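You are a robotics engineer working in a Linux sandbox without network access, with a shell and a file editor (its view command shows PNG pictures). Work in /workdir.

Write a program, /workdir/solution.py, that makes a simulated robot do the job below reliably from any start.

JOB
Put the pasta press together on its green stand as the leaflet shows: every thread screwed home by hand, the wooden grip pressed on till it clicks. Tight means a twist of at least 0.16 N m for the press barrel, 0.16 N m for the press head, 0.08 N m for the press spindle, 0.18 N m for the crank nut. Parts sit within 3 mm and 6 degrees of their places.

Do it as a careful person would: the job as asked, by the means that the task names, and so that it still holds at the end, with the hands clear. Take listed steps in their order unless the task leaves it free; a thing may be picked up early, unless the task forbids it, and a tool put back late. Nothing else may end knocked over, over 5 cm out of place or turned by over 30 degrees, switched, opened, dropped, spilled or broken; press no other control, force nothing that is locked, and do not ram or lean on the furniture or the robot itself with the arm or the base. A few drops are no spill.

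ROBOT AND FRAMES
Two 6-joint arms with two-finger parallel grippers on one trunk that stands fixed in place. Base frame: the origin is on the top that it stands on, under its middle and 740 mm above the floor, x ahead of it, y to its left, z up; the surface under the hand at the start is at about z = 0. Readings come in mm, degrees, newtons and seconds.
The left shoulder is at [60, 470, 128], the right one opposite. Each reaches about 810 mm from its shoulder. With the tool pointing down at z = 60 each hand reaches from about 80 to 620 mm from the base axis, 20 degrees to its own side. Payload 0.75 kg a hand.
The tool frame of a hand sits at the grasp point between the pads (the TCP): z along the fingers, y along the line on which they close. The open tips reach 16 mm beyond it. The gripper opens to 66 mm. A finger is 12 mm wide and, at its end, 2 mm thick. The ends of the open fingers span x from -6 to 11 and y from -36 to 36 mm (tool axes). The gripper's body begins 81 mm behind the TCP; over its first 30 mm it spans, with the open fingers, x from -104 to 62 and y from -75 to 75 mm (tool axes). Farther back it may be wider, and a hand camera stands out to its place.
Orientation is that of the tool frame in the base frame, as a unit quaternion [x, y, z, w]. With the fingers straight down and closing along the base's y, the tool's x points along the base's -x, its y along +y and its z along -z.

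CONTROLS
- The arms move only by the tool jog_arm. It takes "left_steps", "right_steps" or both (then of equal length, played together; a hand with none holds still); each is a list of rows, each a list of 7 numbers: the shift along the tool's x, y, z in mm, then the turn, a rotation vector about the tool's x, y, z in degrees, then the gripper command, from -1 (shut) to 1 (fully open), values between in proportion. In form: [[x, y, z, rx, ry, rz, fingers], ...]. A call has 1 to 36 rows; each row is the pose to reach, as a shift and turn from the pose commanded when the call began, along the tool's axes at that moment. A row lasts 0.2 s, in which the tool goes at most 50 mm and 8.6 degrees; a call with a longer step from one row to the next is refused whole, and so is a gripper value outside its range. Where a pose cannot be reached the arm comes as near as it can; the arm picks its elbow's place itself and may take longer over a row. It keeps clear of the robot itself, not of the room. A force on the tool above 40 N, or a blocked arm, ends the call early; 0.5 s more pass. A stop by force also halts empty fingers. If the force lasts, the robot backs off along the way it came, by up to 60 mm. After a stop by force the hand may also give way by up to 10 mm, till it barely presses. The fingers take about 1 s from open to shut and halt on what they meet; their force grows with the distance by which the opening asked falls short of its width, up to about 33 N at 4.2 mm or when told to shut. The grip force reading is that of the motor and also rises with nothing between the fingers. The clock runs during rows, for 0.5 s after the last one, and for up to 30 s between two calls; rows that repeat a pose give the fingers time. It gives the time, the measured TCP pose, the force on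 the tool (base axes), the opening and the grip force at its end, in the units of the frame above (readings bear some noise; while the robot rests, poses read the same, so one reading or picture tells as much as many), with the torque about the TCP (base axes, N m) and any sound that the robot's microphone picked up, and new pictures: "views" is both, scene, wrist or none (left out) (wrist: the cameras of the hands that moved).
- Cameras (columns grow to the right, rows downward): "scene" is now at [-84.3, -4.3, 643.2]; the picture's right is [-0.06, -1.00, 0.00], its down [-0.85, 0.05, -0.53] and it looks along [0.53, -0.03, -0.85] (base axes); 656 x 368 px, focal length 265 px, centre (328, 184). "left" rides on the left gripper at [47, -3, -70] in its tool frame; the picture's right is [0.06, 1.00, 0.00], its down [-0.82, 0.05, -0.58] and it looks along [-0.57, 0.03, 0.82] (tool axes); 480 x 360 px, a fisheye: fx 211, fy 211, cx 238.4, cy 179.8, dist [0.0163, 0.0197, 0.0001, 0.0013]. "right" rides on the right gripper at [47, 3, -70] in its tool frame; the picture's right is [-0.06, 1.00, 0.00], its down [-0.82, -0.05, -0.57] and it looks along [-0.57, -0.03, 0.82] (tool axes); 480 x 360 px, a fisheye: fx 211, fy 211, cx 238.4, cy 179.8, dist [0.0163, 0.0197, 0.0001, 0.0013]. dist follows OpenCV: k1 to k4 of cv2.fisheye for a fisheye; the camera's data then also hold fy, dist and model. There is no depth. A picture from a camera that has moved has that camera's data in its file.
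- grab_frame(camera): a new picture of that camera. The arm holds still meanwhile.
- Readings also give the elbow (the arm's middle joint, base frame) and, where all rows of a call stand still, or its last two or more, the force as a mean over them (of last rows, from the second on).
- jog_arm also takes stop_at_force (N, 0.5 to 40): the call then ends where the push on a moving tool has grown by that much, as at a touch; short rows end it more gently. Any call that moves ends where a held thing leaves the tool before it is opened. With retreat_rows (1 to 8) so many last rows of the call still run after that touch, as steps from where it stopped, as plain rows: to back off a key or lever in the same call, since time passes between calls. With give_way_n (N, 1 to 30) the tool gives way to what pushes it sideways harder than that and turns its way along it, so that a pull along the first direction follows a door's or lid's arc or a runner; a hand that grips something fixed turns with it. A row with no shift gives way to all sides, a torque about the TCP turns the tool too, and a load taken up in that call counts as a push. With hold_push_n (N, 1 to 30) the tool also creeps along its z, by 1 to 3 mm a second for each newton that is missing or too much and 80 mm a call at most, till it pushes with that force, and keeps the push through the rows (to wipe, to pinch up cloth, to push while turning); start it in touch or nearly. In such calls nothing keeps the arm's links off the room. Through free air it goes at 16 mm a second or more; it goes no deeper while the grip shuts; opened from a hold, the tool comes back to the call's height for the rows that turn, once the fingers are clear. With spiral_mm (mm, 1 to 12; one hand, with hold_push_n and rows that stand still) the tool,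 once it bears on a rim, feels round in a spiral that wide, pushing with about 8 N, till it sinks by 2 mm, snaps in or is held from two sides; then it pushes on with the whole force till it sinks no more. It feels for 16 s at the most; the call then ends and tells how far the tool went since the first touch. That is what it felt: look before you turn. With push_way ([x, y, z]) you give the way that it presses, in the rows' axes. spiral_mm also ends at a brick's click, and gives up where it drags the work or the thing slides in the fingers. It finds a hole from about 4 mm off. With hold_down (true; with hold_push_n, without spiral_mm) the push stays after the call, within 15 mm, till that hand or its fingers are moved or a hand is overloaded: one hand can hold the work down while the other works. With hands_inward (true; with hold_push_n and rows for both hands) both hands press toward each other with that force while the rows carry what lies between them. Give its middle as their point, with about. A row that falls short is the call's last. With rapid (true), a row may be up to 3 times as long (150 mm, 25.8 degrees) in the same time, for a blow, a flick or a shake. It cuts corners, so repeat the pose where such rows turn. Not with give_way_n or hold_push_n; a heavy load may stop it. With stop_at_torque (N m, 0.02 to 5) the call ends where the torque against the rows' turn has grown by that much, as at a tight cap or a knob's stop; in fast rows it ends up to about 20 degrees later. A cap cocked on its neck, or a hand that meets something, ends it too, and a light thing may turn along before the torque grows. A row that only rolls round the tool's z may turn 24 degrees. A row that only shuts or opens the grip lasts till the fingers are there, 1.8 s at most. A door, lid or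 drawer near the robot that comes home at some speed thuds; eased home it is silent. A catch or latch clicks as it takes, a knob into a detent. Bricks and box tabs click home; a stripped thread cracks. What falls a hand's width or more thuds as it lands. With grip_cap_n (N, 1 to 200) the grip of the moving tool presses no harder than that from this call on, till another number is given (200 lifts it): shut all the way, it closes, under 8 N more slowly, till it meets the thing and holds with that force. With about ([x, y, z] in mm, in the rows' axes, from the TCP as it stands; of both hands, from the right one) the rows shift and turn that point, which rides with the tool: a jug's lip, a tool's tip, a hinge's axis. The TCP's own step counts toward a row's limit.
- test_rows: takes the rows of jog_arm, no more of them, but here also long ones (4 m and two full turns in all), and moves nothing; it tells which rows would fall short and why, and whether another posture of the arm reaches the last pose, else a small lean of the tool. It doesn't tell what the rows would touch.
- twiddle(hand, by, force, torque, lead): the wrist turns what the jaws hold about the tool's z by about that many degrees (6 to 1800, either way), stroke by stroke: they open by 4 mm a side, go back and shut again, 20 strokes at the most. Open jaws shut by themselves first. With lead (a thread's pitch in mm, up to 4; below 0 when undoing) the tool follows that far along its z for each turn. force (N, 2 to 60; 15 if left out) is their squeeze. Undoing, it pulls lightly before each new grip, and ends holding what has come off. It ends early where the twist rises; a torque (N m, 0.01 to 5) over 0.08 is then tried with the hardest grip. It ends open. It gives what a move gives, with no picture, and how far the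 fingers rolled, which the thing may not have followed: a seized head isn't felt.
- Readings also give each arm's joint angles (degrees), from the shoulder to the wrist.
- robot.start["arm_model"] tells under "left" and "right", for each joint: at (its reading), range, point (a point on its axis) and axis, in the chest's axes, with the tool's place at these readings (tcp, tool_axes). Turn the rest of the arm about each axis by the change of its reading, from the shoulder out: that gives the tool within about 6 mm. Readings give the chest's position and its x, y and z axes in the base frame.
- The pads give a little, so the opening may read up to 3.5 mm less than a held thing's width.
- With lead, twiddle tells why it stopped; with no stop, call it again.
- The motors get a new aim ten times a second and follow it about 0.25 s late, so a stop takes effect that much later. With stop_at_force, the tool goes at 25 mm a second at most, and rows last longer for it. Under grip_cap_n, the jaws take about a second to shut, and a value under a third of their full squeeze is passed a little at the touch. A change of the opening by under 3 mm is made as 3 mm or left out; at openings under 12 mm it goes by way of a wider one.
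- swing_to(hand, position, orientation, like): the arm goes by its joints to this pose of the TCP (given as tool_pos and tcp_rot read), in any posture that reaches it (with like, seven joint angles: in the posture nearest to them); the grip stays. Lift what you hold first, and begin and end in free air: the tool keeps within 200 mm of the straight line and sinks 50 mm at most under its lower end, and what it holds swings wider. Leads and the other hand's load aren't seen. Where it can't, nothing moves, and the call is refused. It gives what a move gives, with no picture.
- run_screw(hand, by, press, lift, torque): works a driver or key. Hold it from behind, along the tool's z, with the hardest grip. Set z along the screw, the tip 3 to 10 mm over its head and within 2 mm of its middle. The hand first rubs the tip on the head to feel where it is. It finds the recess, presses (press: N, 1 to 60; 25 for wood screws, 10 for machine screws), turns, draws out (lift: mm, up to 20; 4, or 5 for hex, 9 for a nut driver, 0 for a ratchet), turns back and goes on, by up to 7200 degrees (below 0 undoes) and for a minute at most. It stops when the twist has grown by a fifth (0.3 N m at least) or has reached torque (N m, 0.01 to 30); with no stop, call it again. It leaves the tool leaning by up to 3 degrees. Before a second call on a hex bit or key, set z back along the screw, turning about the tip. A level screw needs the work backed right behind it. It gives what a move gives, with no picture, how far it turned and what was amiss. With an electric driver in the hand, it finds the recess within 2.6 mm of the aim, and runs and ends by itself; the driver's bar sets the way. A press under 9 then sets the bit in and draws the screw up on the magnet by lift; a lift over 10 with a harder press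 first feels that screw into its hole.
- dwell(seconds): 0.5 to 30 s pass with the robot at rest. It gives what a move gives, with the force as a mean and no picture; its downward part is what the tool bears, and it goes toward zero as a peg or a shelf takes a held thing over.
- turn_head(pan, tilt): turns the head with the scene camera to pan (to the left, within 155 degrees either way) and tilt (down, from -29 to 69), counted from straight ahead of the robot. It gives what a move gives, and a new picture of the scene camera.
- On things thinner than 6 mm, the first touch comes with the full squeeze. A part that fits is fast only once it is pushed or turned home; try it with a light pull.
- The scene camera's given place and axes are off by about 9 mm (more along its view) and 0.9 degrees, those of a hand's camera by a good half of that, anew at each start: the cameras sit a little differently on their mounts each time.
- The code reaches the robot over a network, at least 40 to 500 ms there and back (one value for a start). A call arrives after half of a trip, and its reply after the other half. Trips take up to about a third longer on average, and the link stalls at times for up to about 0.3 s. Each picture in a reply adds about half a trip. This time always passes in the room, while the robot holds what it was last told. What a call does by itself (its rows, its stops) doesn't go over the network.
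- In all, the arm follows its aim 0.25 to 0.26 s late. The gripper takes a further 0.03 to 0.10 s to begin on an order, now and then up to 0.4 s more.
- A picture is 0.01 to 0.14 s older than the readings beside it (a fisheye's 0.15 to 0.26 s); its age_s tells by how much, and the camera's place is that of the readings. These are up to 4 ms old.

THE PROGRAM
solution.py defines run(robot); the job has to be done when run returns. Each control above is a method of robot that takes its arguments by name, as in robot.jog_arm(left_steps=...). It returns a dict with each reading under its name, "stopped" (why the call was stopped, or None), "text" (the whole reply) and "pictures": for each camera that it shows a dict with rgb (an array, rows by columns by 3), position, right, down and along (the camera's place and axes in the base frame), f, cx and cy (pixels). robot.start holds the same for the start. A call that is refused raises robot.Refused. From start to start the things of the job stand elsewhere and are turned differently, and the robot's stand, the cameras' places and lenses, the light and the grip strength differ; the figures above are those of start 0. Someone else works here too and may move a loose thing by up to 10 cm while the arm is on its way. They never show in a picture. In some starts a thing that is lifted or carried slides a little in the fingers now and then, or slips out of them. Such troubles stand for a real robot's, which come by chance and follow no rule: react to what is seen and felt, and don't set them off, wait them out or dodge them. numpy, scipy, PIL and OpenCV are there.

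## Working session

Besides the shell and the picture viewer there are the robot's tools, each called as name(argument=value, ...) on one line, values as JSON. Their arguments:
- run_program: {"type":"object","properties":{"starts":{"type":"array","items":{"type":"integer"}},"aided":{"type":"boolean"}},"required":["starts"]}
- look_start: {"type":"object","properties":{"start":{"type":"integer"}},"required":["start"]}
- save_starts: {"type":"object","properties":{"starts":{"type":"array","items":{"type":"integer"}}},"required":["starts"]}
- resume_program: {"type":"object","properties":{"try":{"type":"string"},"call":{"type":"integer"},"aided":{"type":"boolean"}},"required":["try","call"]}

Start 0 reads:
t: 0.0
left_tool_pos: [274.3, 89.8, 276.6]
left_tcp_rot: [0.003, 1.0, 0.007, -0.005]
left_contact_force: [0.0, 0.5, -1.3]
left_wrist_torque: [-0.06, 0.0, -0.01]
left_finger_gap: 66.0
left_grip_force: 0.1
left_joint angles: [60.6, 18.5, 0.0, 55.5, 0.0, 107.0, 60.3]
left_elbow: [133.9, 338.0, 394.0]
right_tool_pos: [311.1, -166.5, 251.8]
right_tcp_rot: [-0.002, 1.0, -0.006, -0.004]
right_contact_force: [-0.6, -0.3, -0.5]
right_wrist_torque: [0.04, 0.03, -0.02]
right_finger_gap: 66.0
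right_grip_force: 0.0
right_joint angles: [50.4, 7.7, 0.0, 75.8, 0.0, 97.4, 50.2]
right_elbow: [123.1, -393.8, 417.1]
chest position: [0.0, -0.1, 128.0]
chest axes: [[1.0, -0.0002, 0.0], [0.0002, 1.0, 0.0], [0.0, 0.0, 1.0]]
head pan, tilt: [-3.3, 57.9]
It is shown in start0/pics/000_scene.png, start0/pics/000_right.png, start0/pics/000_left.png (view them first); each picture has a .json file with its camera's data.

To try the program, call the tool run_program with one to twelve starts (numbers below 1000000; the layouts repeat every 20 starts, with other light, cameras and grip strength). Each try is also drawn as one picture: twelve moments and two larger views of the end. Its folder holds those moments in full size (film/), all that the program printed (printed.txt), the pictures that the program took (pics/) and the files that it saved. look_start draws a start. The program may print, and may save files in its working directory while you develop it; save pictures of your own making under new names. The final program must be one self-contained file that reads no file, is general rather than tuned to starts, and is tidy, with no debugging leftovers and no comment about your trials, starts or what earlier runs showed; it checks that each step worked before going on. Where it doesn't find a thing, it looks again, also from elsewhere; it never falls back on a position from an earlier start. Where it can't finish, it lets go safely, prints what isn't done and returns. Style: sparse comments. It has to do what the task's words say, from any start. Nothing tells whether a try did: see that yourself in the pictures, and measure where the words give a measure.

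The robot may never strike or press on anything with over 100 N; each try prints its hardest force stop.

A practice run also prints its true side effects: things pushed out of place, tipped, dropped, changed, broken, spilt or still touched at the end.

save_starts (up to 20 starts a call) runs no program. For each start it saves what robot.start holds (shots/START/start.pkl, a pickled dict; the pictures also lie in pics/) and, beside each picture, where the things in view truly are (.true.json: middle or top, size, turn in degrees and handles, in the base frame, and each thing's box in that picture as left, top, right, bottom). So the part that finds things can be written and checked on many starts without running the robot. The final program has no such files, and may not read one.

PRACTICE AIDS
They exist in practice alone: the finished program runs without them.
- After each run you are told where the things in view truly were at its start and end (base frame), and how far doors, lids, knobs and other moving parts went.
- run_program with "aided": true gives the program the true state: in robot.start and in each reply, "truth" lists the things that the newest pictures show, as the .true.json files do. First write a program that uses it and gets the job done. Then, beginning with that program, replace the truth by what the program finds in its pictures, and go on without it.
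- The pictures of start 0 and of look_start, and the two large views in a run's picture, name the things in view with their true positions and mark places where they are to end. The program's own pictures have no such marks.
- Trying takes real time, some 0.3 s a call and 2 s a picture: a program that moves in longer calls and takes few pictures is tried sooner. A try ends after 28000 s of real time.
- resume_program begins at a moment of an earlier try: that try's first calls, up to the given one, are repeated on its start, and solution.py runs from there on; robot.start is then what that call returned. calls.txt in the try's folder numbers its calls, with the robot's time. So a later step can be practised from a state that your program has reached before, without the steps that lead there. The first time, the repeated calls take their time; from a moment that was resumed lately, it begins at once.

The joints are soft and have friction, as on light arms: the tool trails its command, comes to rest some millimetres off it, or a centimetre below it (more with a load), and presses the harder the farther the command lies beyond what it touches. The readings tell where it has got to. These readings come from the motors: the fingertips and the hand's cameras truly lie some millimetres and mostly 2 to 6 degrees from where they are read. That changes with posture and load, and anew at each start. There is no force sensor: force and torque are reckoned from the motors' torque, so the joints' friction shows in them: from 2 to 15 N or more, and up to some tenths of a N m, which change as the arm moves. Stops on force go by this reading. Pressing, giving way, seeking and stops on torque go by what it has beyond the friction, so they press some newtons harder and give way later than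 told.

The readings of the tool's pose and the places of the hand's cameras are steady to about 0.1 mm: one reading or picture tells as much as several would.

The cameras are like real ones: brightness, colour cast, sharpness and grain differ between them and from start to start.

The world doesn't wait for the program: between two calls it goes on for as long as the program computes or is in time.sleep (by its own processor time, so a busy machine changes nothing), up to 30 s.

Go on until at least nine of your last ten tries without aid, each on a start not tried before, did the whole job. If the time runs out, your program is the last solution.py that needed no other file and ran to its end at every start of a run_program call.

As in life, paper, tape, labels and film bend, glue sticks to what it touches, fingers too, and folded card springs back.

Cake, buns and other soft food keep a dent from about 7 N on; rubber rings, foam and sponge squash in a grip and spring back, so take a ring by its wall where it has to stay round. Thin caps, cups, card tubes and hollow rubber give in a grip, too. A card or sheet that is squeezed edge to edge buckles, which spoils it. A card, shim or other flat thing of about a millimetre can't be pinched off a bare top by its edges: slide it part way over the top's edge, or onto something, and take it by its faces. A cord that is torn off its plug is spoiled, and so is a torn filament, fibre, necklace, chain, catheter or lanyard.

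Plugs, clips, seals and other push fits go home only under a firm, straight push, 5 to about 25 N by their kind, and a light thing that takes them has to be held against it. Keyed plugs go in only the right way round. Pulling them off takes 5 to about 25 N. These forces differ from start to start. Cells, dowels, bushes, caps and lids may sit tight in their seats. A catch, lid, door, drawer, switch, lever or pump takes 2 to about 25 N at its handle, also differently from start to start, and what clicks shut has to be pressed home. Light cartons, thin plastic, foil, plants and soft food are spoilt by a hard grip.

```bash
cd /workdir; ls -laR . | head -50; cat start0/pics/*.json; nproc; free -g; python3 -V; pip list 2>/dev/null
```

```text
.:
total 16
drwxr-xr-x  4 agent agent 4096 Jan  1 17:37 .
drwxr-xr-x 22 root  root  4096 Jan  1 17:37 ..
drwxr-xr-x  2 agent agent 4096 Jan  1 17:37 pics
drwxr-xr-x  3 agent agent 4096 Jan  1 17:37 start0

./pics:
total 8
drwxr-xr-x 2 agent agent 4096 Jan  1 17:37 .
drwxr-xr-x 4 agent agent 4096 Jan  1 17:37 ..

./start0:
total 12
drwxr-xr-x 3 agent agent 4096 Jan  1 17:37 .
drwxr-xr-x 4 agent agent 4096 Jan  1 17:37 ..
drwxr-xr-x 2 agent agent 4096 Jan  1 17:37 pics

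./start0/pics:
total 904
drwxr-xr-x 2 agent agent   4096 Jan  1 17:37 .
drwxr-xr-x 3 agent agent   4096 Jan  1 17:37 ..
-rw-r--r-- 1 agent agent    267 Jan  1  1970 000_left.json
-rw-r--r-- 1 agent agent 275147 Jan  1  1970 000_left.png
-rw-r--r-- 1 agent agent    273 Jan  1  1970 000_right.json
-rw-r--r-- 1 agent agent 253749 Jan  1  1970 000_right.png
-rw-r--r-- 1 agent agent    195 Jan  1  1970 000_scene.json
-rw-r--r-- 1 agent agent 372718 Jan  1  1970 000_scene.png
{"position": [227.0, 87.1, 346.5], "right": [-0.0535, 0.9985, 0.0153], "down": [0.8214, 0.0353, 0.5693], "along": [0.5678, 0.043, -0.822], "f": 211.0, "cx": 238.4, "cy": 179.8, "fy": 211.0, "dist": [0.0163, 0.0197, 0.0001, 0.0013], "model": "fisheye", "age_s": 0.191}{"position": [265.1, -164.5, 323.1], "right": [0.0574, 0.9982, -0.0124], "down": [0.8218, -0.0401, 0.5684], "along": [0.5668, -0.0428, -0.8227], "f": 211.0, "cx": 238.4, "cy": 179.8, "fy": 211.0, "dist": [0.0163, 0.0197, 0.0001, 0.0013], "model": "fisheye", "age_s": 0.187}{"position": [-84.3, -4.3, 643.2], "right": [-0.0576, -0.9983, 0.0], "down": [-0.8459, 0.0488, -0.5311], "along": [0.5302, -0.0306, -0.8473], "f": 264.6, "cx": 328.0, "cy": 184.0, "age_s": 0.054}2
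               total        used        free      shared  buff/cache   available
Mem:               3           0           3           0           0           3
Swap:              0           0           0
Python 3.13.15
```

View /workdir/start0/pics/000_scene.png

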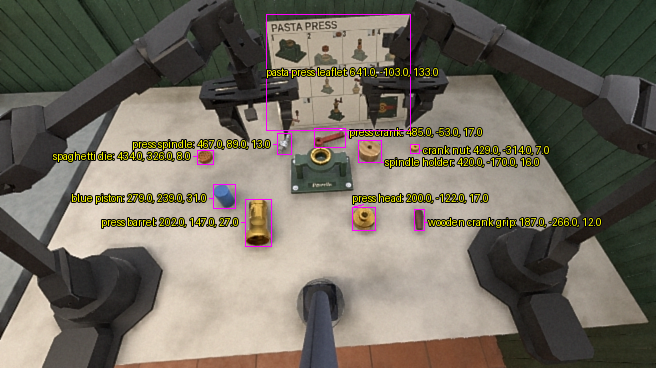

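View /workdir/start0/pics/000_right.png

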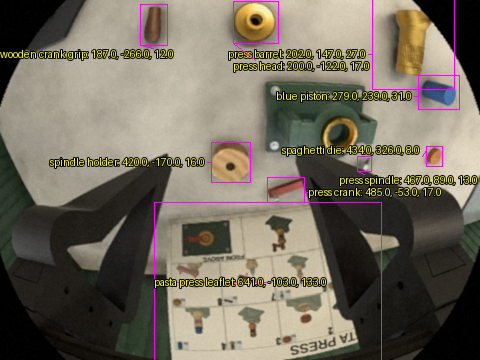

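View /workdir/start0/pics/000_left.png

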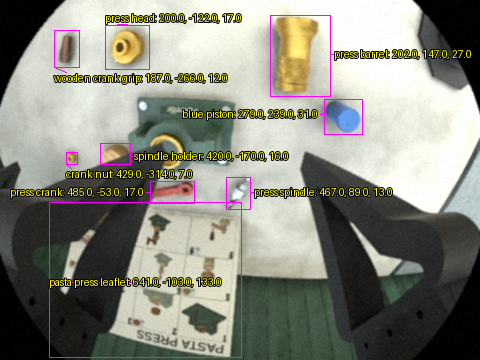

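save_starts(starts=[0,1,2,3,4,5,6,7,8,9,10,11,12,13,14,15,16,17,18,19])

```text
shots/0: start.pkl, pics/000_scene.true.json, pics/000_right.true.json, pics/000_left.true.json
shots/1: start.pkl, pics/000_scene.true.json, pics/000_right.true.json, pics/000_left.true.json
shots/2: start.pkl, pics/000_scene.true.json, pics/000_right.true.json, pics/000_left.true.json
shots/3: start.pkl, pics/000_scene.true.json, pics/000_right.true.json, pics/000_left.true.json
shots/4: start.pkl, pics/000_scene.true.json, pics/000_right.true.json, pics/000_left.true.json
shots/5: start.pkl, pics/000_scene.true.json, pics/000_right.true.json, pics/000_left.true.json
shots/6: start.pkl, pics/000_scene.true.json, pics/000_right.true.json, pics/000_left.true.json
shots/7: start.pkl, pics/000_scene.true.json, pics/000_right.true.json, pics/000_left.true.json
shots/8: start.pkl, pics/000_scene.true.json, pics/000_right.true.json, pics/000_left.true.json
shots/9: start.pkl, pics/000_scene.true.json, pics/000_right.true.json, pics/000_left.true.json
shots/10: start.pkl, pics/000_scene.true.json, pics/000_right.true.json, pics/000_left.true.json
shots/11: start.pkl, pics/000_scene.true.json, pics/000_right.true.json, pics/000_left.true.json
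shots/12: start.pkl, pics/000_scene.true.json, pics/000_right.true.json, pics/000_left.true.json
shots/13: start.pkl, pics/000_scene.true.json, pics/000_right.true.json, pics/000_left.true.json
shots/14: start.pkl, pics/000_scene.true.json, pics/000_right.true.json, pics/000_left.true.json
shots/15: start.pkl, pics/000_scene.true.json, pics/000_right.true.json, pics/000_left.true.json
shots/16: start.pkl, pics/000_scene.true.json, pics/000_right.true.json, pics/000_left.true.json
shots/17: start.pkl, pics/000_scene.true.json, pics/000_right.true.json, pics/000_left.true.json
shots/18: start.pkl, pics/000_scene.true.json, pics/000_right.true.json, pics/000_left.true.json
shots/19: start.pkl, pics/000_scene.true.json, pics/000_right.true.json, pics/000_left.true.json
```

look_start(start=1)

```text
t: 0.0
left_tool_pos: [316.4, 155.8, 251.7]
left_tcp_rot: [0.003, 1.0, 0.006, -0.004]
left_contact_force: [0.2, 0.3, 1.0]
left_wrist_torque: [-0.02, -0.02, 0.0]
left_finger_gap: 66.0
left_grip_force: 0.0
left_joint angles: [50.8, 10.1, 0.0, 72.5, 0.0, 98.3, 50.5]
left_elbow: [129.9, 384.0, 412.8]
right_tool_pos: [341.0, -90.3, 250.9]
right_tcp_rot: [-0.001, 1.0, -0.006, -0.005]
right_contact_force: [0.3, 0.0, -0.1]
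right_wrist_torque: [-0.02, -0.01, 0.0]
right_finger_gap: 66.0
right_grip_force: 0.1
right_joint angles: [53.4, 26.4, 0.0, 48.1, 0.1, 106.4, 53.3]
right_elbow: [171.0, -320.1, 369.9]
chest position: [0.0, -0.1, 127.9]
chest axes: [[1.0, -0.0002, 0.0], [0.0002, 1.0, 0.0], [0.0, 0.0, 1.0]]
pictures: runs/002_start1/pics/000_scene.png, runs/002_start1/pics/000_right.png, runs/002_start1/pics/000_left.png
```

```bash
cd /workdir; ls -R shots/0 runs; cat shots/0/pics/000_scene.true.json; echo; python3 -c "
import pickle
d=pickle.load(open('shots/0/start.pkl','rb'))
for k,v in d.items():
    if k=='pictures':
        for c,p in v.items(): print(c,{a:(b if a!='rgb' else b.shape) for a,b in p.items()})
    else: print(k,repr(v))
"; python3 -c "
import importlib.metadata as m
print([(d.name,d.version) for d in m.distributions()])"; which gcc g++ cc
```

```text
runs:
002_start1

runs/002_start1:
pics

runs/002_start1/pics:
000_left.json
000_left.png
000_right.json
000_right.png
000_scene.json
000_scene.png

shots/0:
pics
start.pkl

shots/0/pics:
000_left.json
000_left.png
000_left.true.json
000_right.json
000_right.png
000_right.true.json
000_scene.json
000_scene.png
000_scene.true.json
{"time_s": 0.0, "things": [{"name": "spaghetti die", "centre": [434.0, 326.0, 8.0], "size": [42.0, 42.0, 16.0], "yaw": 26.0, "tilt": 0, "foot_top_z": [0.0, 16.0], "box": [197, 150, 213, 164]}, {"name": "blue piston", "centre": [279.0, 239.0, 31.0], "size": [38.0, 38.0, 62.0], "yaw": -145.0, "tilt": 0, "foot_top_z": [0.0, 62.0], "box": [213, 184, 235, 208]}, {"name": "press crank", "centre": [485.0, -53.0, 17.0], "size": [103.0, 30.0, 34.0], "yaw": -72.0, "tilt": 0, "foot_top_z": [0.0, 34.0], "box": [314, 128, 345, 147]}, {"name": "press barrel", "centre": [202.0, 147.0, 27.0], "size": [60.0, 60.0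, 105.0], "yaw": 4.0, "tilt": 94, "foot_top_z": [-6.0, 61.0], "box": [245, 199, 271, 246]}, {"name": "press head", "centre": [200.0, -122.0, 17.0], "size": [58.0, 58.0, 34.0], "yaw": 103.0, "tilt": 0, "foot_top_z": [0.0, 34.0], "box": [352, 207, 375, 230]}, {"name": "press spindle", "centre": [467.0, 89.0, 13.0], "size": [25.0, 25.0, 84.0], "yaw": -24.0, "tilt": 90, "foot_top_z": [0.0, 25.0], "box": [277, 133, 291, 154]}, {"name": "crank nut", "centre": [429.0, -314.0, 7.0], "size": [26.0, 26.0, 14.0], "yaw": 126.0, "tilt": 0, "foot_top_z": [0.0, 14.0], "box": [410, 144, 419, 153]}, {"name": "wooden crank grip", "centre": [187.0, -266.0, 12.0], "size": [25.0, 25.0, 52.0], "yaw": 170.0, "tilt": 84, "foot_top_z": [-4.0, 27.0], "box": [414, 209, 424, 230]}, {"name": "spindle holder", "centre": [420.0, -170.0, 16.0], "size": [64.0, 64.0, 32.0], "yaw": -90.0, "tilt": 0, "foot_top_z": [0.0, 32.0], "box": [358, 140, 381, 162]}, {"name": "pasta press leaflet", "centre": [641.0, -103.0, 133.0], "size": [420.0, 193.0, 265.0], "yaw": -88.0, "tilt": 0, "foot_top_z": [0.0, 265.0], "box": [266, 14, 410, 130]}]}
stopped None
text 't: 0.0\nleft_tool_pos: [274.3, 89.8, 276.6]\nleft_tcp_rot: [0.003, 1.0, 0.007, -0.005]\nleft_contact_force: [0.0, 0.5, -1.3]\nleft_wrist_torque: [-0.06, 0.0, -0.01]\nleft_finger_gap: 66.0\nleft_grip_force: 0.1\nleft_joint angles: [60.6, 18.5, 0.0, 55.5, 0.0, 107.0, 60.3]\nleft_elbow: [133.9, 338.0, 394.0]\nright_tool_pos: [311.1, -166.5, 251.8]\nright_tcp_rot: [-0.002, 1.0, -0.006, -0.004]\nright_contact_force: [-0.6, -0.3, -0.5]\nright_wrist_torque: [0.04, 0.03, -0.02]\nright_finger_gap: 66.0\nright_grip_force: 0.0\nright_joint angles: [50.4, 7.7, 0.0, 75.8, 0.0, 97.4, 50.2]\nright_elbow: [123.1, -393.8, 417.1]\nchest position: [0.0, -0.1, 128.0]\nchest axes: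 [[1.0, -0.0002, 0.0], [0.0002, 1.0, 0.0], [0.0, 0.0, 1.0]]\nhead pan, tilt: [-3.3, 57.9]'
t 0.0
left_tool_pos [274.3, 89.8, 276.6]
left_tcp_rot [0.003, 1.0, 0.007, -0.005]
left_contact_force [0.0, 0.5, -1.3]
left_wrist_torque [-0.06, 0.0, -0.01]
left_finger_gap 66.0
left_grip_force 0.1
left_joint angles [60.6, 18.5, 0.0, 55.5, 0.0, 107.0, 60.3]
left_elbow [133.9, 338.0, 394.0]
right_tool_pos [311.1, -166.5, 251.8]
right_tcp_rot [-0.002, 1.0, -0.006, -0.004]
right_contact_force [-0.6, -0.3, -0.5]
right_wrist_torque [0.04, 0.03, -0.02]
right_finger_gap 66.0
right_grip_force 0.0
right_joint angles [50.4, 7.7, 0.0, 75.8, 0.0, 97.4, 50.2]
right_elbow [123.1, -393.8, 417.1]
chest position [0.0, -0.1, 128.0]
chest axes [[1.0, -0.0002, 0.0], [0.0002, 1.0, 0.0], [0.0, 0.0, 1.0]]
head pan, tilt [-3.3, 57.9]
scene {'position': array([-84.3,  -4.3, 643.2]), 'right': array([-0.0576, -0.9983,  0.    ]), 'down': array([-0.8459,  0.0488, -0.5311]), 'along': array([ 0.5302, -0.0306, -0.8473]), 'f': 264.6, 'cx': 328.0, 'cy': 184.0, 'age_s': 0.054, 'rgb': (368, 656, 3)}
right {'position': array([ 265.1, -164.5,  323.1]), 'right': array([ 0.0574,  0.9982, -0.0124]), 'down': array([ 0.8218, -0.0401,  0.5684]), 'along': array([ 0.5668, -0.0428, -0.8227]), 'f': 211.0, 'cx': 238.4, 'cy': 179.8, 'fy': 211.0, 'dist': array([0.0163, 0.0197, 0.0001, 0.0013]), 'model': 'fisheye', 'age_s': 0.187, 'rgb': (360, 480, 3)}
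left {'position': array([227. ,  87.1, 346.5]), 'right': array([-0.0535,  0.9985,  0.0153]), 'down': array([0.8214, 0.0353, 0.5693]), 'along': array([ 0.5678,  0.043 , -0.822 ]), 'f': 211.0, 'cx': 238.4, 'cy': 179.8, 'fy': 211.0, 'dist': array([0.0163, 0.0197, 0.0001, 0.0013]), 'model': 'fisheye', 'age_s': 0.191, 'rgb': (360, 480, 3)}
arm_model {'left': {'at': [60.62, 18.49, 0.0, 55.48, 0.04, 107.0, 60.3], 'range': [[-175.0, 175.0], [-104.0, 70.0], [0.0, 0.0], [2.0, 178.0], [-175.0, 175.0], [-105.0, 126.0], [-175.0, 175.0]], 'point': [[60.0, 470.0, -48.0], [60.0, 470.0, 0.0], [60.0, 470.0, 0.0], [134.4, 337.9, 265.7], [228.7, 170.4, 320.9], [275.9, 86.6, 348.5], [274.9, 88.1, 243.8]], 'axis': [[0.0, 0.0, -1.0], [0.8714, 0.4906, 0.0], [0.0, 0.0, 0.0], [0.8714, 0.4906, 0.0], [-0.4716, 0.8375, -0.2761], [0.8714, 0.4905, -0.0006], [0.0089, -0.0145, 0.9999]], 'slides': [False, False, False, False, False, False, False], 'tcp': [274.2, 89.5, 148.8], 'tool_axes': [[-1.0, 0.0048, 0.0081], [0.0049, 0.9999, 0.0144], [-0.0081, 0.0145, -0.9999]]}, 'right': {'at': [50.43, 7.66, 0.0, 75.8, -0.02, 97.44, 50.17], 'range': [[-175.0, 175.0], [-104.0, 70.0], [0.0, 0.0], [2.0, 178.0], [-175.0, 175.0], [-105.0, 126.0], [-175.0, 175.0]], 'point': [[60.0, -470.0, -48.0], [60.0, -470.0, 0.0], [60.0, -470.0, 0.0], [123.1, -393.7, 289.4], [249.6, -240.5, 312.2], [312.9, -163.9, 323.6], [311.9, -165.2, 218.9]], 'axis': [[0.0, 0.0, 1.0], [-0.7709, 0.637, 0.0], [0.0, 0.0, 0.0], [-0.7709, 0.637, 0.0], [0.6329, 0.7658, 0.1139], [-0.7708, 0.637, -0.0003], [-0.0098, -0.0122, -0.9999]], 'slides': [False, False, False, False, False, False, False], 'tcp': [311.0, -166.4, 123.9], 'tool_axes': [[-1.0, -0.0037, 0.009], [-0.0038, 0.9999, -0.0122], [-0.009, -0.0122, -0.9999]]}}
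[('opencv-python-headless', '4.12.0.88'), ('PyOpenGL', '3.1.10'), ('scipy', '1.16.1'), ('pillow', '12.3.0'), ('fsspec', '2024.12.0'), ('numpy', '2.3.5'), ('absl-py', '2.2.2'), ('glfw', '2.10.0'), ('mujoco', '3.10.0'), ('etils', '1.12.0'), ('typing_extensions', '4.15.0'), ('importlib_resources', '6.4.4'), ('zipp', '3.21.0')]which: no gcc in (/usr/local/sbin:/usr/local/bin:/usr/sbin:/usr/bin:/sbin:/bin)
which: no g++ in (/usr/local/sbin:/usr/local/bin:/usr/sbin:/usr/bin:/sbin:/bin)
which: no cc in (/usr/local/sbin:/usr/local/bin:/usr/sbin:/usr/bin:/sbin:/bin)
```

View /workdir/runs/002_start1/pics/000_scene.png

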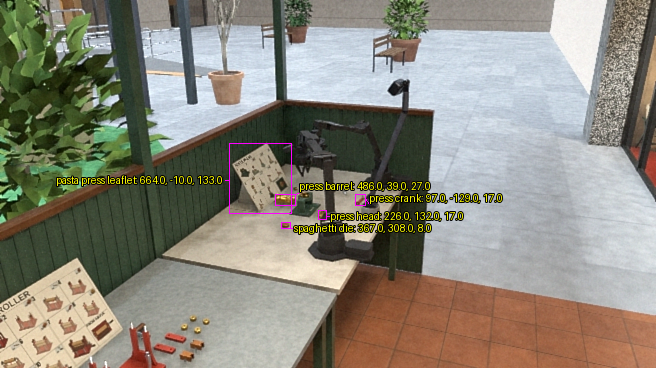

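```bash
cd /workdir; python3 -c "
import pickle,json,numpy as np,cv2
ims=[]
for s in range(20):
    d=pickle.load(open(f'shots/{s}/start.pkl','rb'))
    p=d['pictures']['scene']
    print(s,p['position'],p['along'],p['f'],p['rgb'].shape,d.get('head pan, tilt'),d['left_tool_pos'],d['right_tool_pos'],d['chest position'], d['pictures'].keys(), d['pictures']['left']['f'], d['arm_model']['left']['point'][1])
    im=cv2.resize(p['rgb'],(656,368)); cv2.putText(im,str(s),(5,25),0,1,(255,0,0),2); ims.append(im)
import os; os.makedirs('v',exist_ok=True)
for k in range(2):
    a=ims[k*10:k*10+10]+[ims[0]*0]*2
    cv2.imwrite(f'v/scenes{k}.png',np.vstack([np.hstack(a[i*3:i*3+3]) for i in range(4)])[:,:,::-1])
"
python3 -c "
import json
for s in range(20):
    T={}
    for c in ['scene','left','right']:
        for t in json.load(open(f'/workdir/shots/{s}/pics/000_{c}.true.json'))['things']: T[t['name']]=t
    print(s)
    for n in sorted(T):
        t=T[n]; print('   ',n,t['centre'],t['size'],t['yaw'],t['tilt'],{k:v for k,v in t.items() if k not in ('name','centre','size','yaw','tilt','box','foot_top_z')} or '')
"
```

```text
0 [-84.3  -4.3 643.2] [ 0.5302 -0.0306 -0.8473] 264.6 (368, 656, 3) [-3.3, 57.9] [274.3, 89.8, 276.6] [311.1, -166.5, 251.8] [0.0, -0.1, 128.0] dict_keys(['scene', 'right', 'left']) 211.0 [60.0, 470.0, 0.0]
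1 [-637.8 2427.  1126.2] [ 0.3066 -0.8823 -0.3572] 505.5 (368, 656, 3) None [316.4, 155.8, 251.7] [341.0, -90.3, 250.9] [0.0, -0.1, 127.9] dict_keys(['scene', 'right', 'left']) 211.0 [60.0, 470.0, 0.0]
2 [-86.    2.9 641.5] [ 0.5119  0.0201 -0.8588] 275.6 (368, 656, 3) [2.3, 59.2] [348.5, 55.3, 250.1] [306.1, -176.6, 290.3] [0.1, -0.0, 128.2] dict_keys(['scene', 'right', 'left']) 211.0 [60.0, 470.0, 0.0]
3 [-96.3  -2.6 632.6] [ 0.3967 -0.0168 -0.9178] 225.8 (368, 656, 3) [-2.4, 66.6] [326.4, 133.9, 251.1] [316.6, -156.0, 251.4] [-0.2, 0.0, 128.1] dict_keys(['scene', 'right', 'left']) 211.0 [60.0, 470.0, 0.0]
4 [-88.2  27.1 644.2] [ 0.5072  0.1915 -0.8403] 271.4 (368, 656, 3) [20.7, 57.2] [308.2, 173.0, 275.7] [339.2, -97.6, 250.9] [-0.1, -0.0, 128.0] dict_keys(['scene', 'right', 'left']) 211.0 [60.0, 470.0, 0.0]
5 [-98.2  20.3 633.6] [ 0.3906  0.1281 -0.9116] 285.3 (368, 656, 3) [18.2, 65.7] [300.5, 186.7, 251.9] [348.4, -57.4, 250.3] [0.1, -0.1, 128.0] dict_keys(['scene', 'right', 'left']) 211.0 [60.0, 470.0, 0.0]
6 [-78.6   7.4 649.9] [ 0.5981  0.0543 -0.7996] 232.0 (368, 656, 3) [5.2, 53.1] [306.0, 285.0, 329.8] [286.2, -36.7, 250.7] [0.0, -0.1, 127.8] dict_keys(['scene', 'right', 'left']) 211.0 [60.0, 470.0, 0.0]
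7 [-87.4  -2.3 640.1] [ 0.4951 -0.0159 -0.8687] 266.8 (368, 656, 3) [-1.8, 60.3] [324.5, 138.8, 251.1] [264.1, -117.0, 294.0] [-0.1, -0.0, 127.9] dict_keys(['scene', 'right', 'left']) 211.0 [60.0, 470.0, 0.0]
8 [-1648.9  3303.3  1532.2] [ 0.4655 -0.8177 -0.3387] 505.5 (368, 656, 3) None [287.6, 22.2, 250.3] [301.6, -183.4, 273.2] [0.1, 0.1, 128.0] dict_keys(['scene', 'right', 'left']) 211.0 [60.0, 470.0, 0.0]
9 [-88.6   3.6 639.1] [ 0.4824  0.0241 -0.8756] 226.1 (368, 656, 3) [2.9, 61.1] [289.7, 202.7, 291.8] [338.7, -101.0, 250.6] [0.1, -0.2, 127.9] dict_keys(['scene', 'right', 'left']) 211.0 [60.0, 470.0, 0.0]
10 [-90.   26.9 642.4] [ 0.4872  0.1871 -0.853 ] 282.0 (368, 656, 3) [21.0, 58.5] [428.3, 379.4, 251.8] [300.8, -469.3, 324.8] [0.1, 0.0, 127.9] dict_keys(['scene', 'right', 'left']) 211.0 [60.0, 470.0, 0.0]
11 [-91.9 -14.2 637.3] [ 0.4513 -0.0939 -0.8874] 239.1 (368, 656, 3) [-11.7, 62.6] [339.7, 243.7, 252.2] [287.1, -30.1, 250.4] [0.0, 0.2, 127.9] dict_keys(['scene', 'right', 'left']) 211.0 [60.0, 470.0, 0.0]
12 [-85.6   5.9 642. ] [ 0.5158  0.0407 -0.8557] 301.8 (368, 656, 3) [4.5, 58.8] [319.5, 151.2, 251.6] [333.3, -116.2, 251.1] [-0.0, -0.1, 128.2] dict_keys(['scene', 'right', 'left']) 211.0 [60.0, 470.0, 0.0]
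13 [-84.8   2.6 642.6] [ 0.5251  0.0178 -0.8509] 237.3 (368, 656, 3) [2.0, 58.3] [349.1, 55.1, 252.9] [330.9, -255.3, 281.4] [-0.1, 0.1, 128.0] dict_keys(['scene', 'right', 'left']) 211.0 [60.0, 470.0, 0.0]
14 [-90.    6.  631.8] [ 0.4428  0.0374 -0.8958] 300.9 (368, 656, 3) [4.8, 63.6] [308.6, 172.2, 251.8] [341.6, -89.0, 251.0] [0.1, 0.1, 128.1] dict_keys(['scene', 'right', 'left']) 211.0 [60.0, 470.0, 0.0]
15 [-930.4 2592.8 1201.7] [ 0.3765 -0.8537 -0.3597] 505.5 (368, 656, 3) None [318.3, 271.8, 252.9] [288.3, -25.3, 250.2] [-0.1, -0.0, 128.1] dict_keys(['scene', 'right', 'left']) 211.0 [60.0, 470.0, 0.0]
16 [-89.6  -7.9 638.4] [ 0.4724 -0.0538 -0.8797] 262.3 (368, 656, 3) [-6.5, 61.6] [268.5, 105.2, 283.6] [337.6, -104.9, 251.5] [-0.1, 0.1, 127.9] dict_keys(['scene', 'right', 'left']) 211.0 [60.0, 470.0, 0.0]
17 [-100.3  -12.7  630.5] [ 0.3588 -0.0766 -0.9303] 302.3 (368, 656, 3) [-12.0, 68.5] [272.3, 95.8, 289.7] [313.8, -160.8, 251.9] [0.0, -0.1, 128.0] dict_keys(['scene', 'right', 'left']) 211.0 [60.0, 470.0, 0.0]
18 [-83.1  19.8 647.1] [ 0.5543  0.1427 -0.82  ] 224.4 (368, 656, 3) [14.4, 55.1] [350.8, 227.4, 252.1] [286.0, -37.8, 250.7] [-0.1, 0.1, 127.9] dict_keys(['scene', 'right', 'left']) 211.0 [60.0, 470.0, 0.0]
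19 [-85.9  -0.8 641.5] [ 0.5117 -0.0057 -0.8591] 224.5 (368, 656, 3) [-0.6, 59.2] [334.8, 109.8, 250.7] [311.8, -165.2, 283.4] [-0.1, 0.0, 128.1] dict_keys(['scene', 'right', 'left']) 211.0 [60.0, 470.0, 0.0]
0
    blue piston [279.0, 239.0, 31.0] [38.0, 38.0, 62.0] -145.0 0 
    crank nut [429.0, -314.0, 7.0] [26.0, 26.0, 14.0] 126.0 0 
    pasta press leaflet [641.0, -103.0, 133.0] [420.0, 193.0, 265.0] -88.0 0 
    press barrel [202.0, 147.0, 27.0] [60.0, 60.0, 105.0] 4.0 94 
    press crank [485.0, -53.0, 17.0] [103.0, 30.0, 34.0] -72.0 0 
    press head [200.0, -122.0, 17.0] [58.0, 58.0, 34.0] 103.0 0 
    press spindle [467.0, 89.0, 13.0] [25.0, 25.0, 84.0] -24.0 90 
    spaghetti die [434.0, 326.0, 8.0] [42.0, 42.0, 16.0] 26.0 0 
    spindle holder [420.0, -170.0, 16.0] [64.0, 64.0, 32.0] -90.0 0 
    wooden crank grip [187.0, -266.0, 12.0] [25.0, 25.0, 52.0] 170.0 84 
1
    blue piston [239.0, -33.0, 31.0] [38.0, 38.0, 62.0] -123.0 0 
    crank nut [520.0, -179.0, 7.0] [26.0, 26.0, 14.0] -18.0 0 
    pasta press leaflet [664.0, -10.0, 133.0] [420.0, 193.0, 265.0] -90.0 0 
    press barrel [486.0, 39.0, 27.0] [60.0, 60.0, 105.0] -167.0 94 
    press crank [97.0, -129.0, 17.0] [103.0, 30.0, 34.0] -97.0 0 
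    press head [226.0, 132.0, 17.0] [58.0, 58.0, 34.0] 117.0 0 
    press spindle [219.0, -219.0, 13.0] [25.0, 25.0, 84.0] 117.0 90 
    spaghetti die [367.0, 308.0, 8.0] [42.0, 42.0, 16.0] 45.0 0 
    spindle holder [420.0, -70.0, 16.0] [64.0, 64.0, 32.0] -90.0 0 
    wooden crank grip [291.0, -210.0, 12.0] [25.0, 25.0, 52.0] 73.0 84 
2
    blue piston [387.0, 290.0, 31.0] [38.0, 38.0, 62.0] -100.0 0 
    crank nut [537.0, -203.0, 7.0] [26.0, 26.0, 14.0] 82.0 0 
    pasta press leaflet [612.0, 80.0, 133.0] [420.0, 193.0, 265.0] -83.0 0 
    press barrel [413.0, 133.0, 27.0] [60.0, 60.0, 105.0] -166.0 94 
    press crank [139.0, -44.0, 17.0] [103.0, 30.0, 34.0] 32.0 0 
    press head [133.0, 230.0, 17.0] [58.0, 58.0, 34.0] 157.0 0 
    press spindle [293.0, 156.0, 13.0] [25.0, 25.0, 84.0] 58.0 90 
    spaghetti die [334.0, -194.0, 8.0] [42.0, 42.0, 16.0] 149.0 0 
    spindle holder [420.0, -170.0, 16.0] [64.0, 64.0, 32.0] -90.0 0 
    wooden crank grip [115.0, -127.0, 12.0] [25.0, 25.0, 52.0] -92.0 84 
3
    blue piston [245.0, 131.0, 31.0] [38.0, 38.0, 62.0] 92.0 0 
    crank nut [449.0, 55.0, 7.0] [26.0, 26.0, 14.0] -21.0 0 
    pasta press leaflet [580.0, -43.0, 133.0] [420.0, 193.0, 265.0] -90.0 0 
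    press barrel [381.0, 187.0, 27.0] [60.0, 60.0, 105.0] 4.0 94 
    press crank [396.0, -296.0, 17.0] [103.0, 30.0, 34.0] -37.0 0 
    press head [237.0, 215.0, 17.0] [58.0, 58.0, 34.0] 19.0 0 
    press spindle [325.0, -161.0, 13.0] [25.0, 25.0, 84.0] 158.0 90 
    spaghetti die [101.0, 27.0, 8.0] [42.0, 42.0, 16.0] 102.0 0 
    spindle holder [420.0, -120.0, 16.0] [64.0, 64.0, 32.0] -90.0 0 
    wooden crank grip [225.0, 44.0, 12.0] [25.0, 25.0, 52.0] 55.0 84 
4
    blue piston [148.0, 136.0, 31.0] [38.0, 38.0, 62.0] -120.0 0 
    crank nut [418.0, 196.0, 7.0] [26.0, 26.0, 14.0] 63.0 0 
    pasta press leaflet [578.0, 143.0, 133.0] [420.0, 193.0, 265.0] -89.0 0 
    press barrel [315.0, 345.0, 27.0] [60.0, 60.0, 105.0] 86.0 94 
    press crank [346.0, -197.0, 17.0] [103.0, 30.0, 34.0] -12.0 0 
    press head [117.0, 55.0, 17.0] [58.0, 58.0, 34.0] 171.0 0 
    press spindle [196.0, 215.0, 13.0] [25.0, 25.0, 84.0] -17.0 90 
    spaghetti die [281.0, -65.0, 8.0] [42.0, 42.0, 16.0] 70.0 0 
    spindle holder [370.0, -20.0, 16.0] [64.0, 64.0, 32.0] -90.0 0 
    wooden crank grip [376.0, -99.0, 12.0] [25.0, 25.0, 52.0] 51.0 84 
5
    blue piston [294.0, 189.0, 31.0] [38.0, 38.0, 62.0] -146.0 0 
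    crank nut [302.0, -161.0, 7.0] [26.0, 26.0, 14.0] 149.0 0 
    pasta press leaflet [614.0, -3.0, 133.0] [420.0, 193.0, 265.0] -90.0 0 
    press barrel [436.0, 55.0, 27.0] [60.0, 60.0, 105.0] -145.0 94 
    press crank [151.0, -24.0, 17.0] [103.0, 30.0, 34.0] -37.0 0 
    press head [273.0, 284.0, 17.0] [58.0, 58.0, 34.0] 4.0 0 
    press spindle [16.0, -137.0, 13.0] [25.0, 25.0, 84.0] 64.0 90 
    spaghetti die [191.0, 168.0, 8.0] [42.0, 42.0, 16.0] 167.0 0 
    spindle holder [370.0, -170.0, 16.0] [64.0, 64.0, 32.0] -90.0 0 
    wooden crank grip [349.0, -255.0, 12.0] [25.0, 25.0, 52.0] -164.0 84 
6
    blue piston [120.0, 139.0, 31.0] [38.0, 38.0, 62.0] -180.0 0 
    crank nut [409.0, -195.0, 7.0] [26.0, 26.0, 14.0] 39.0 0 
    pasta press leaflet [659.0, 30.0, 133.0] [420.0, 193.0, 265.0] -90.0 0 
    press barrel [492.0, 89.0, 27.0] [60.0, 60.0, 105.0] -7.0 94 
    press crank [196.0, 36.0, 17.0] [103.0, 30.0, 34.0] 108.0 0 
    press head [402.0, 254.0, 17.0] [58.0, 58.0, 34.0] -120.0 0 
    press spindle [294.0, -187.0, 13.0] [25.0, 25.0, 84.0] -151.0 90 
    spaghetti die [424.0, 350.0, 8.0] [42.0, 42.0, 16.0] -139.0 0 
    spindle holder [420.0, -120.0, 16.0] [64.0, 64.0, 32.0] -90.0 0 
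    wooden crank grip [518.0, -302.0, 12.0] [25.0, 25.0, 52.0] -32.0 84 
7
    blue piston [245.0, -40.0, 31.0] [38.0, 38.0, 62.0] -175.0 0 
    crank nut [256.0, -117.0, 7.0] [26.0, 26.0, 14.0] -113.0 0 
    pasta press leaflet [650.0, 47.0, 133.0] [420.0, 193.0, 265.0] -91.0 0 
    press barrel [477.0, 68.0, 27.0] [60.0, 60.0, 105.0] -79.0 94 
    press crank [480.0, -325.0, 17.0] [103.0, 30.0, 34.0] -164.0 0 
    press head [283.0, 317.0, 17.0] [58.0, 58.0, 34.0] -108.0 0 
    press spindle [450.0, -38.0, 13.0] [25.0, 25.0, 84.0] -149.0 90 
    spaghetti die [93.0, 8.0, 8.0] [42.0, 42.0, 16.0] 107.0 0 
    spindle holder [420.0, -170.0, 16.0] [64.0, 64.0, 32.0] -90.0 0 
    wooden crank grip [264.0, -191.0, 12.0] [25.0, 25.0, 52.0] -135.0 84 
8
    blue piston [193.0, 78.0, 31.0] [38.0, 38.0, 62.0] 158.0 0 
    crank nut [263.0, -252.0, 7.0] [26.0, 26.0, 14.0] -75.0 0 
    pasta press leaflet [603.0, -41.0, 133.0] [420.0, 193.0, 265.0] -93.0 0 
    press barrel [412.0, 309.0, 27.0] [60.0, 60.0, 105.0] 179.0 94 
    press crank [218.0, -142.0, 17.0] [103.0, 30.0, 34.0] -39.0 0 
    press head [122.0, -60.0, 17.0] [58.0, 58.0, 34.0] -4.0 0 
    press spindle [140.0, -248.0, 13.0] [25.0, 25.0, 84.0] 133.0 90 
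    spaghetti die [351.0, 193.0, 8.0] [42.0, 42.0, 16.0] 178.0 0 
    spindle holder [370.0, -170.0, 16.0] [64.0, 64.0, 32.0] -90.0 0 
    wooden crank grip [436.0, -107.0, 12.0] [25.0, 25.0, 52.0] 168.0 84 
9
    blue piston [327.0, 252.0, 31.0] [38.0, 38.0, 62.0] 19.0 0 
    crank nut [288.0, -214.0, 7.0] [26.0, 26.0, 14.0] 107.0 0 
    pasta press leaflet [582.0, 53.0, 133.0] [420.0, 193.0, 265.0] -87.0 0 
    press barrel [398.0, 354.0, 27.0] [60.0, 60.0, 105.0] -122.0 94 
    press crank [224.0, -106.0, 17.0] [103.0, 30.0, 34.0] -31.0 0 
    press head [180.0, 298.0, 17.0] [58.0, 58.0, 34.0] -81.0 0 
    press spindle [146.0, 122.0, 13.0] [25.0, 25.0, 84.0] -136.0 90 
    spaghetti die [413.0, 121.0, 8.0] [42.0, 42.0, 16.0] -66.0 0 
    spindle holder [370.0, -70.0, 16.0] [64.0, 64.0, 32.0] -90.0 0 
    wooden crank grip [185.0, 32.0, 12.0] [25.0, 25.0, 52.0] 124.0 84 
10
    blue piston [228.0, 103.0, 31.0] [38.0, 38.0, 62.0] -38.0 0 
    crank nut [451.0, 149.0, 7.0] [26.0, 26.0, 14.0] 123.0 0 
    pasta press leaflet [645.0, 74.0, 133.0] [420.0, 193.0, 265.0] -89.0 0 
    press barrel [104.0, 220.0, 27.0] [60.0, 60.0, 105.0] -160.0 94 
    press crank [131.0, -120.0, 17.0] [103.0, 30.0, 34.0] 97.0 0 
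    press head [436.0, 272.0, 17.0] [58.0, 58.0, 34.0] -60.0 0 
    press spindle [474.0, 22.0, 13.0] [25.0, 25.0, 84.0] 84.0 90 
    spaghetti die [257.0, 251.0, 8.0] [42.0, 42.0, 16.0] -59.0 0 
    wooden crank grip [391.0, -183.0, 12.0] [25.0, 25.0, 52.0] 117.0 84 
11
    blue piston [350.0, 166.0, 31.0] [38.0, 38.0, 62.0] 125.0 0 
    crank nut [231.0, -122.0, 7.0] [26.0, 26.0, 14.0] 42.0 0 
    pasta press leaflet [586.0, 62.0, 133.0] [420.0, 193.0, 265.0] -93.0 0 
    press barrel [186.0, 214.0, 27.0] [60.0, 60.0, 105.0] 90.0 94 
    press crank [141.0, 75.0, 17.0] [103.0, 30.0, 34.0] -60.0 0 
    press head [422.0, 27.0, 17.0] [58.0, 58.0, 34.0] -37.0 0 
    press spindle [357.0, 269.0, 13.0] [25.0, 25.0, 84.0] -131.0 90 
    spaghetti die [182.0, 326.0, 8.0] [42.0, 42.0, 16.0] -134.0 0 
    spindle holder [370.0, -120.0, 16.0] [64.0, 64.0, 32.0] -90.0 0 
    wooden crank grip [351.0, -223.0, 12.0] [25.0, 25.0, 52.0] 141.0 84 
12
    blue piston [431.0, 76.0, 31.0] [38.0, 38.0, 62.0] 0.0 0 
    crank nut [482.0, -41.0, 7.0] [26.0, 26.0, 14.0] 66.0 0 
    pasta press leaflet [615.0, 62.0, 133.0] [420.0, 193.0, 265.0] -89.0 0 
    press barrel [360.0, 354.0, 27.0] [60.0, 60.0, 105.0] 71.0 94 
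    press crank [310.0, -228.0, 17.0] [103.0, 30.0, 34.0] -79.0 0 
    press head [154.0, 35.0, 17.0] [58.0, 58.0, 34.0] 176.0 0 
    press spindle [168.0, 212.0, 13.0] [25.0, 25.0, 84.0] 126.0 90 
    spaghetti die [425.0, 201.0, 8.0] [42.0, 42.0, 16.0] 12.0 0 
    spindle holder [370.0, -70.0, 16.0] [64.0, 64.0, 32.0] -90.0 0 
    wooden crank grip [222.0, -112.0, 12.0] [25.0, 25.0, 52.0] -63.0 84 
13
    blue piston [413.0, 117.0, 31.0] [38.0, 38.0, 62.0] -52.0 0 
    crank nut [455.0, -289.0, 7.0] [26.0, 26.0, 14.0] 5.0 0 
    pasta press leaflet [608.0, -39.0, 133.0] [420.0, 193.0, 265.0] -92.0 0 
    press barrel [428.0, 1.0, 27.0] [60.0, 60.0, 105.0] -59.0 94 
    press crank [268.0, -269.0, 17.0] [103.0, 30.0, 34.0] -172.0 0 
    press head [184.0, 26.0, 17.0] [58.0, 58.0, 34.0] 180.0 0 
    press spindle [442.0, -109.0, 13.0] [25.0, 25.0, 84.0] 144.0 90 
    spaghetti die [315.0, 231.0, 8.0] [42.0, 42.0, 16.0] 102.0 0 
    spindle holder [370.0, -170.0, 16.0] [64.0, 64.0, 32.0] -90.0 0 
    wooden crank grip [124.0, -93.0, 12.0] [25.0, 25.0, 52.0] -2.0 84 
14
    blue piston [65.0, 61.0, 31.0] [38.0, 38.0, 62.0] -93.0 0 
    crank nut [402.0, -187.0, 7.0] [26.0, 26.0, 14.0] 160.0 0 
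    pasta press leaflet [605.0, 61.0, 133.0] [420.0, 193.0, 265.0] -89.0 0 
    press barrel [248.0, 324.0, 27.0] [60.0, 60.0, 105.0] 180.0 94 
    press crank [146.0, -41.0, 17.0] [103.0, 30.0, 34.0] 145.0 0 
    press head [349.0, 221.0, 17.0] [58.0, 58.0, 34.0] -87.0 0 
    press spindle [166.0, 66.0, 13.0] [25.0, 25.0, 84.0] -147.0 90 
    spaghetti die [244.0, 242.0, 8.0] [42.0, 42.0, 16.0] -169.0 0 
    spindle holder [370.0, -120.0, 16.0] [64.0, 64.0, 32.0] -90.0 0 
    wooden crank grip [424.0, -240.0, 12.0] [25.0, 25.0, 52.0] -1.0 84 
15
    blue piston [118.0, 223.0, 31.0] [38.0, 38.0, 62.0] -95.0 0 
    pasta press leaflet [578.0, 133.0, 133.0] [420.0, 193.0, 265.0] -92.0 0 
    press barrel [349.0, 445.0, 27.0] [60.0, 60.0, 105.0] 103.0 94 
    press crank [134.0, -123.0, 17.0] [103.0, 30.0, 34.0] 54.0 0 
    press head [153.0, 82.0, 17.0] [58.0, 58.0, 34.0] 153.0 0 
    press spindle [237.0, 304.0, 13.0] [25.0, 25.0, 84.0] -76.0 90 
    spaghetti die [430.0, 111.0, 8.0] [42.0, 42.0, 16.0] 112.0 0 
    spindle holder [370.0, -20.0, 16.0] [64.0, 64.0, 32.0] -90.0 0 
    wooden crank grip [405.0, -219.0, 12.0] [25.0, 25.0, 52.0] -5.0 84 
16
    blue piston [334.0, 158.0, 31.0] [38.0, 38.0, 62.0] 129.0 0 
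    crank nut [442.0, -32.0, 7.0] [26.0, 26.0, 14.0] -48.0 0 
    pasta press leaflet [600.0, -120.0, 133.0] [420.0, 193.0, 265.0] -94.0 0 
    press barrel [135.0, -50.0, 27.0] [60.0, 60.0, 105.0] 119.0 94 
    press crank [103.0, -225.0, 17.0] [103.0, 30.0, 34.0] -76.0 0 
    press head [273.0, 233.0, 17.0] [58.0, 58.0, 34.0] 2.0 0 
    press spindle [247.0, -257.0, 13.0] [25.0, 25.0, 84.0] -157.0 90 
    spaghetti die [185.0, 126.0, 8.0] [42.0, 42.0, 16.0] -51.0 0 
    spindle holder [370.0, -170.0, 16.0] [64.0, 64.0, 32.0] -90.0 0 
    wooden crank grip [235.0, -166.0, 12.0] [25.0, 25.0, 52.0] 165.0 84 
17
    blue piston [217.0, 324.0, 31.0] [38.0, 38.0, 62.0] -149.0 0 
    crank nut [185.0, -11.0, 7.0] [26.0, 26.0, 14.0] 69.0 0 
    pasta press leaflet [541.0, 85.0, 133.0] [420.0, 193.0, 265.0] -91.0 0 
    press barrel [340.0, 248.0, 27.0] [60.0, 60.0, 105.0] -142.0 94 
    press crank [213.0, -205.0, 17.0] [103.0, 30.0, 34.0] -76.0 0 
    press head [105.0, 156.0, 17.0] [58.0, 58.0, 34.0] -30.0 0 
    press spindle [263.0, -355.0, 13.0] [25.0, 25.0, 84.0] 143.0 90 
    spaghetti die [126.0, -28.0, 8.0] [42.0, 42.0, 16.0] 75.0 0 
    spindle holder [370.0, -120.0, 16.0] [64.0, 64.0, 32.0] -90.0 0 
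    wooden crank grip [407.0, -294.0, 12.0] [25.0, 25.0, 52.0] 169.0 84 
18
    blue piston [151.0, 231.0, 31.0] [38.0, 38.0, 62.0] -161.0 0 
    crank nut [365.0, 139.0, 7.0] [26.0, 26.0, 14.0] -134.0 0 
    pasta press leaflet [646.0, -60.0, 133.0] [420.0, 193.0, 265.0] -87.0 0 
    press barrel [289.0, 284.0, 27.0] [60.0, 60.0, 105.0] 17.0 94 
    press crank [221.0, 79.0, 17.0] [103.0, 30.0, 34.0] 155.0 0 
    press head [241.0, -23.0, 17.0] [58.0, 58.0, 34.0] 117.0 0 
    press spindle [261.0, -297.0, 13.0] [25.0, 25.0, 84.0] -6.0 90 
    spaghetti die [292.0, 173.0, 8.0] [42.0, 42.0, 16.0] -112.0 0 
    spindle holder [420.0, -170.0, 16.0] [64.0, 64.0, 32.0] -90.0 0 
    wooden crank grip [495.0, -172.0, 12.0] [25.0, 25.0, 52.0] 175.0 84 
19
    blue piston [193.0, -75.0, 31.0] [38.0, 38.0, 62.0] -20.0 0 
    crank nut [234.0, -308.0, 7.0] [26.0, 26.0, 14.0] 57.0 0 
    pasta press leaflet [623.0, 25.0, 133.0] [420.0, 193.0, 265.0] -93.0 0 
    press barrel [431.0, 154.0, 27.0] [60.0, 60.0, 105.0] -76.0 94 
    press crank [465.0, 22.0, 17.0] [103.0, 30.0, 34.0] 112.0 0 
    press head [158.0, 153.0, 17.0] [58.0, 58.0, 34.0] -108.0 0 
    press spindle [426.0, -98.0, 12.0] [25.0, 25.0, 84.0] -19.0 90 
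    spaghetti die [278.0, 111.0, 8.0] [42.0, 42.0, 16.0] 75.0 0 
    spindle holder [420.0, -170.0, 16.0] [64.0, 64.0, 32.0] -90.0 0 
    wooden crank grip [216.0, -153.0, 12.0] [25.0, 25.0, 52.0] 68.0 84 
```

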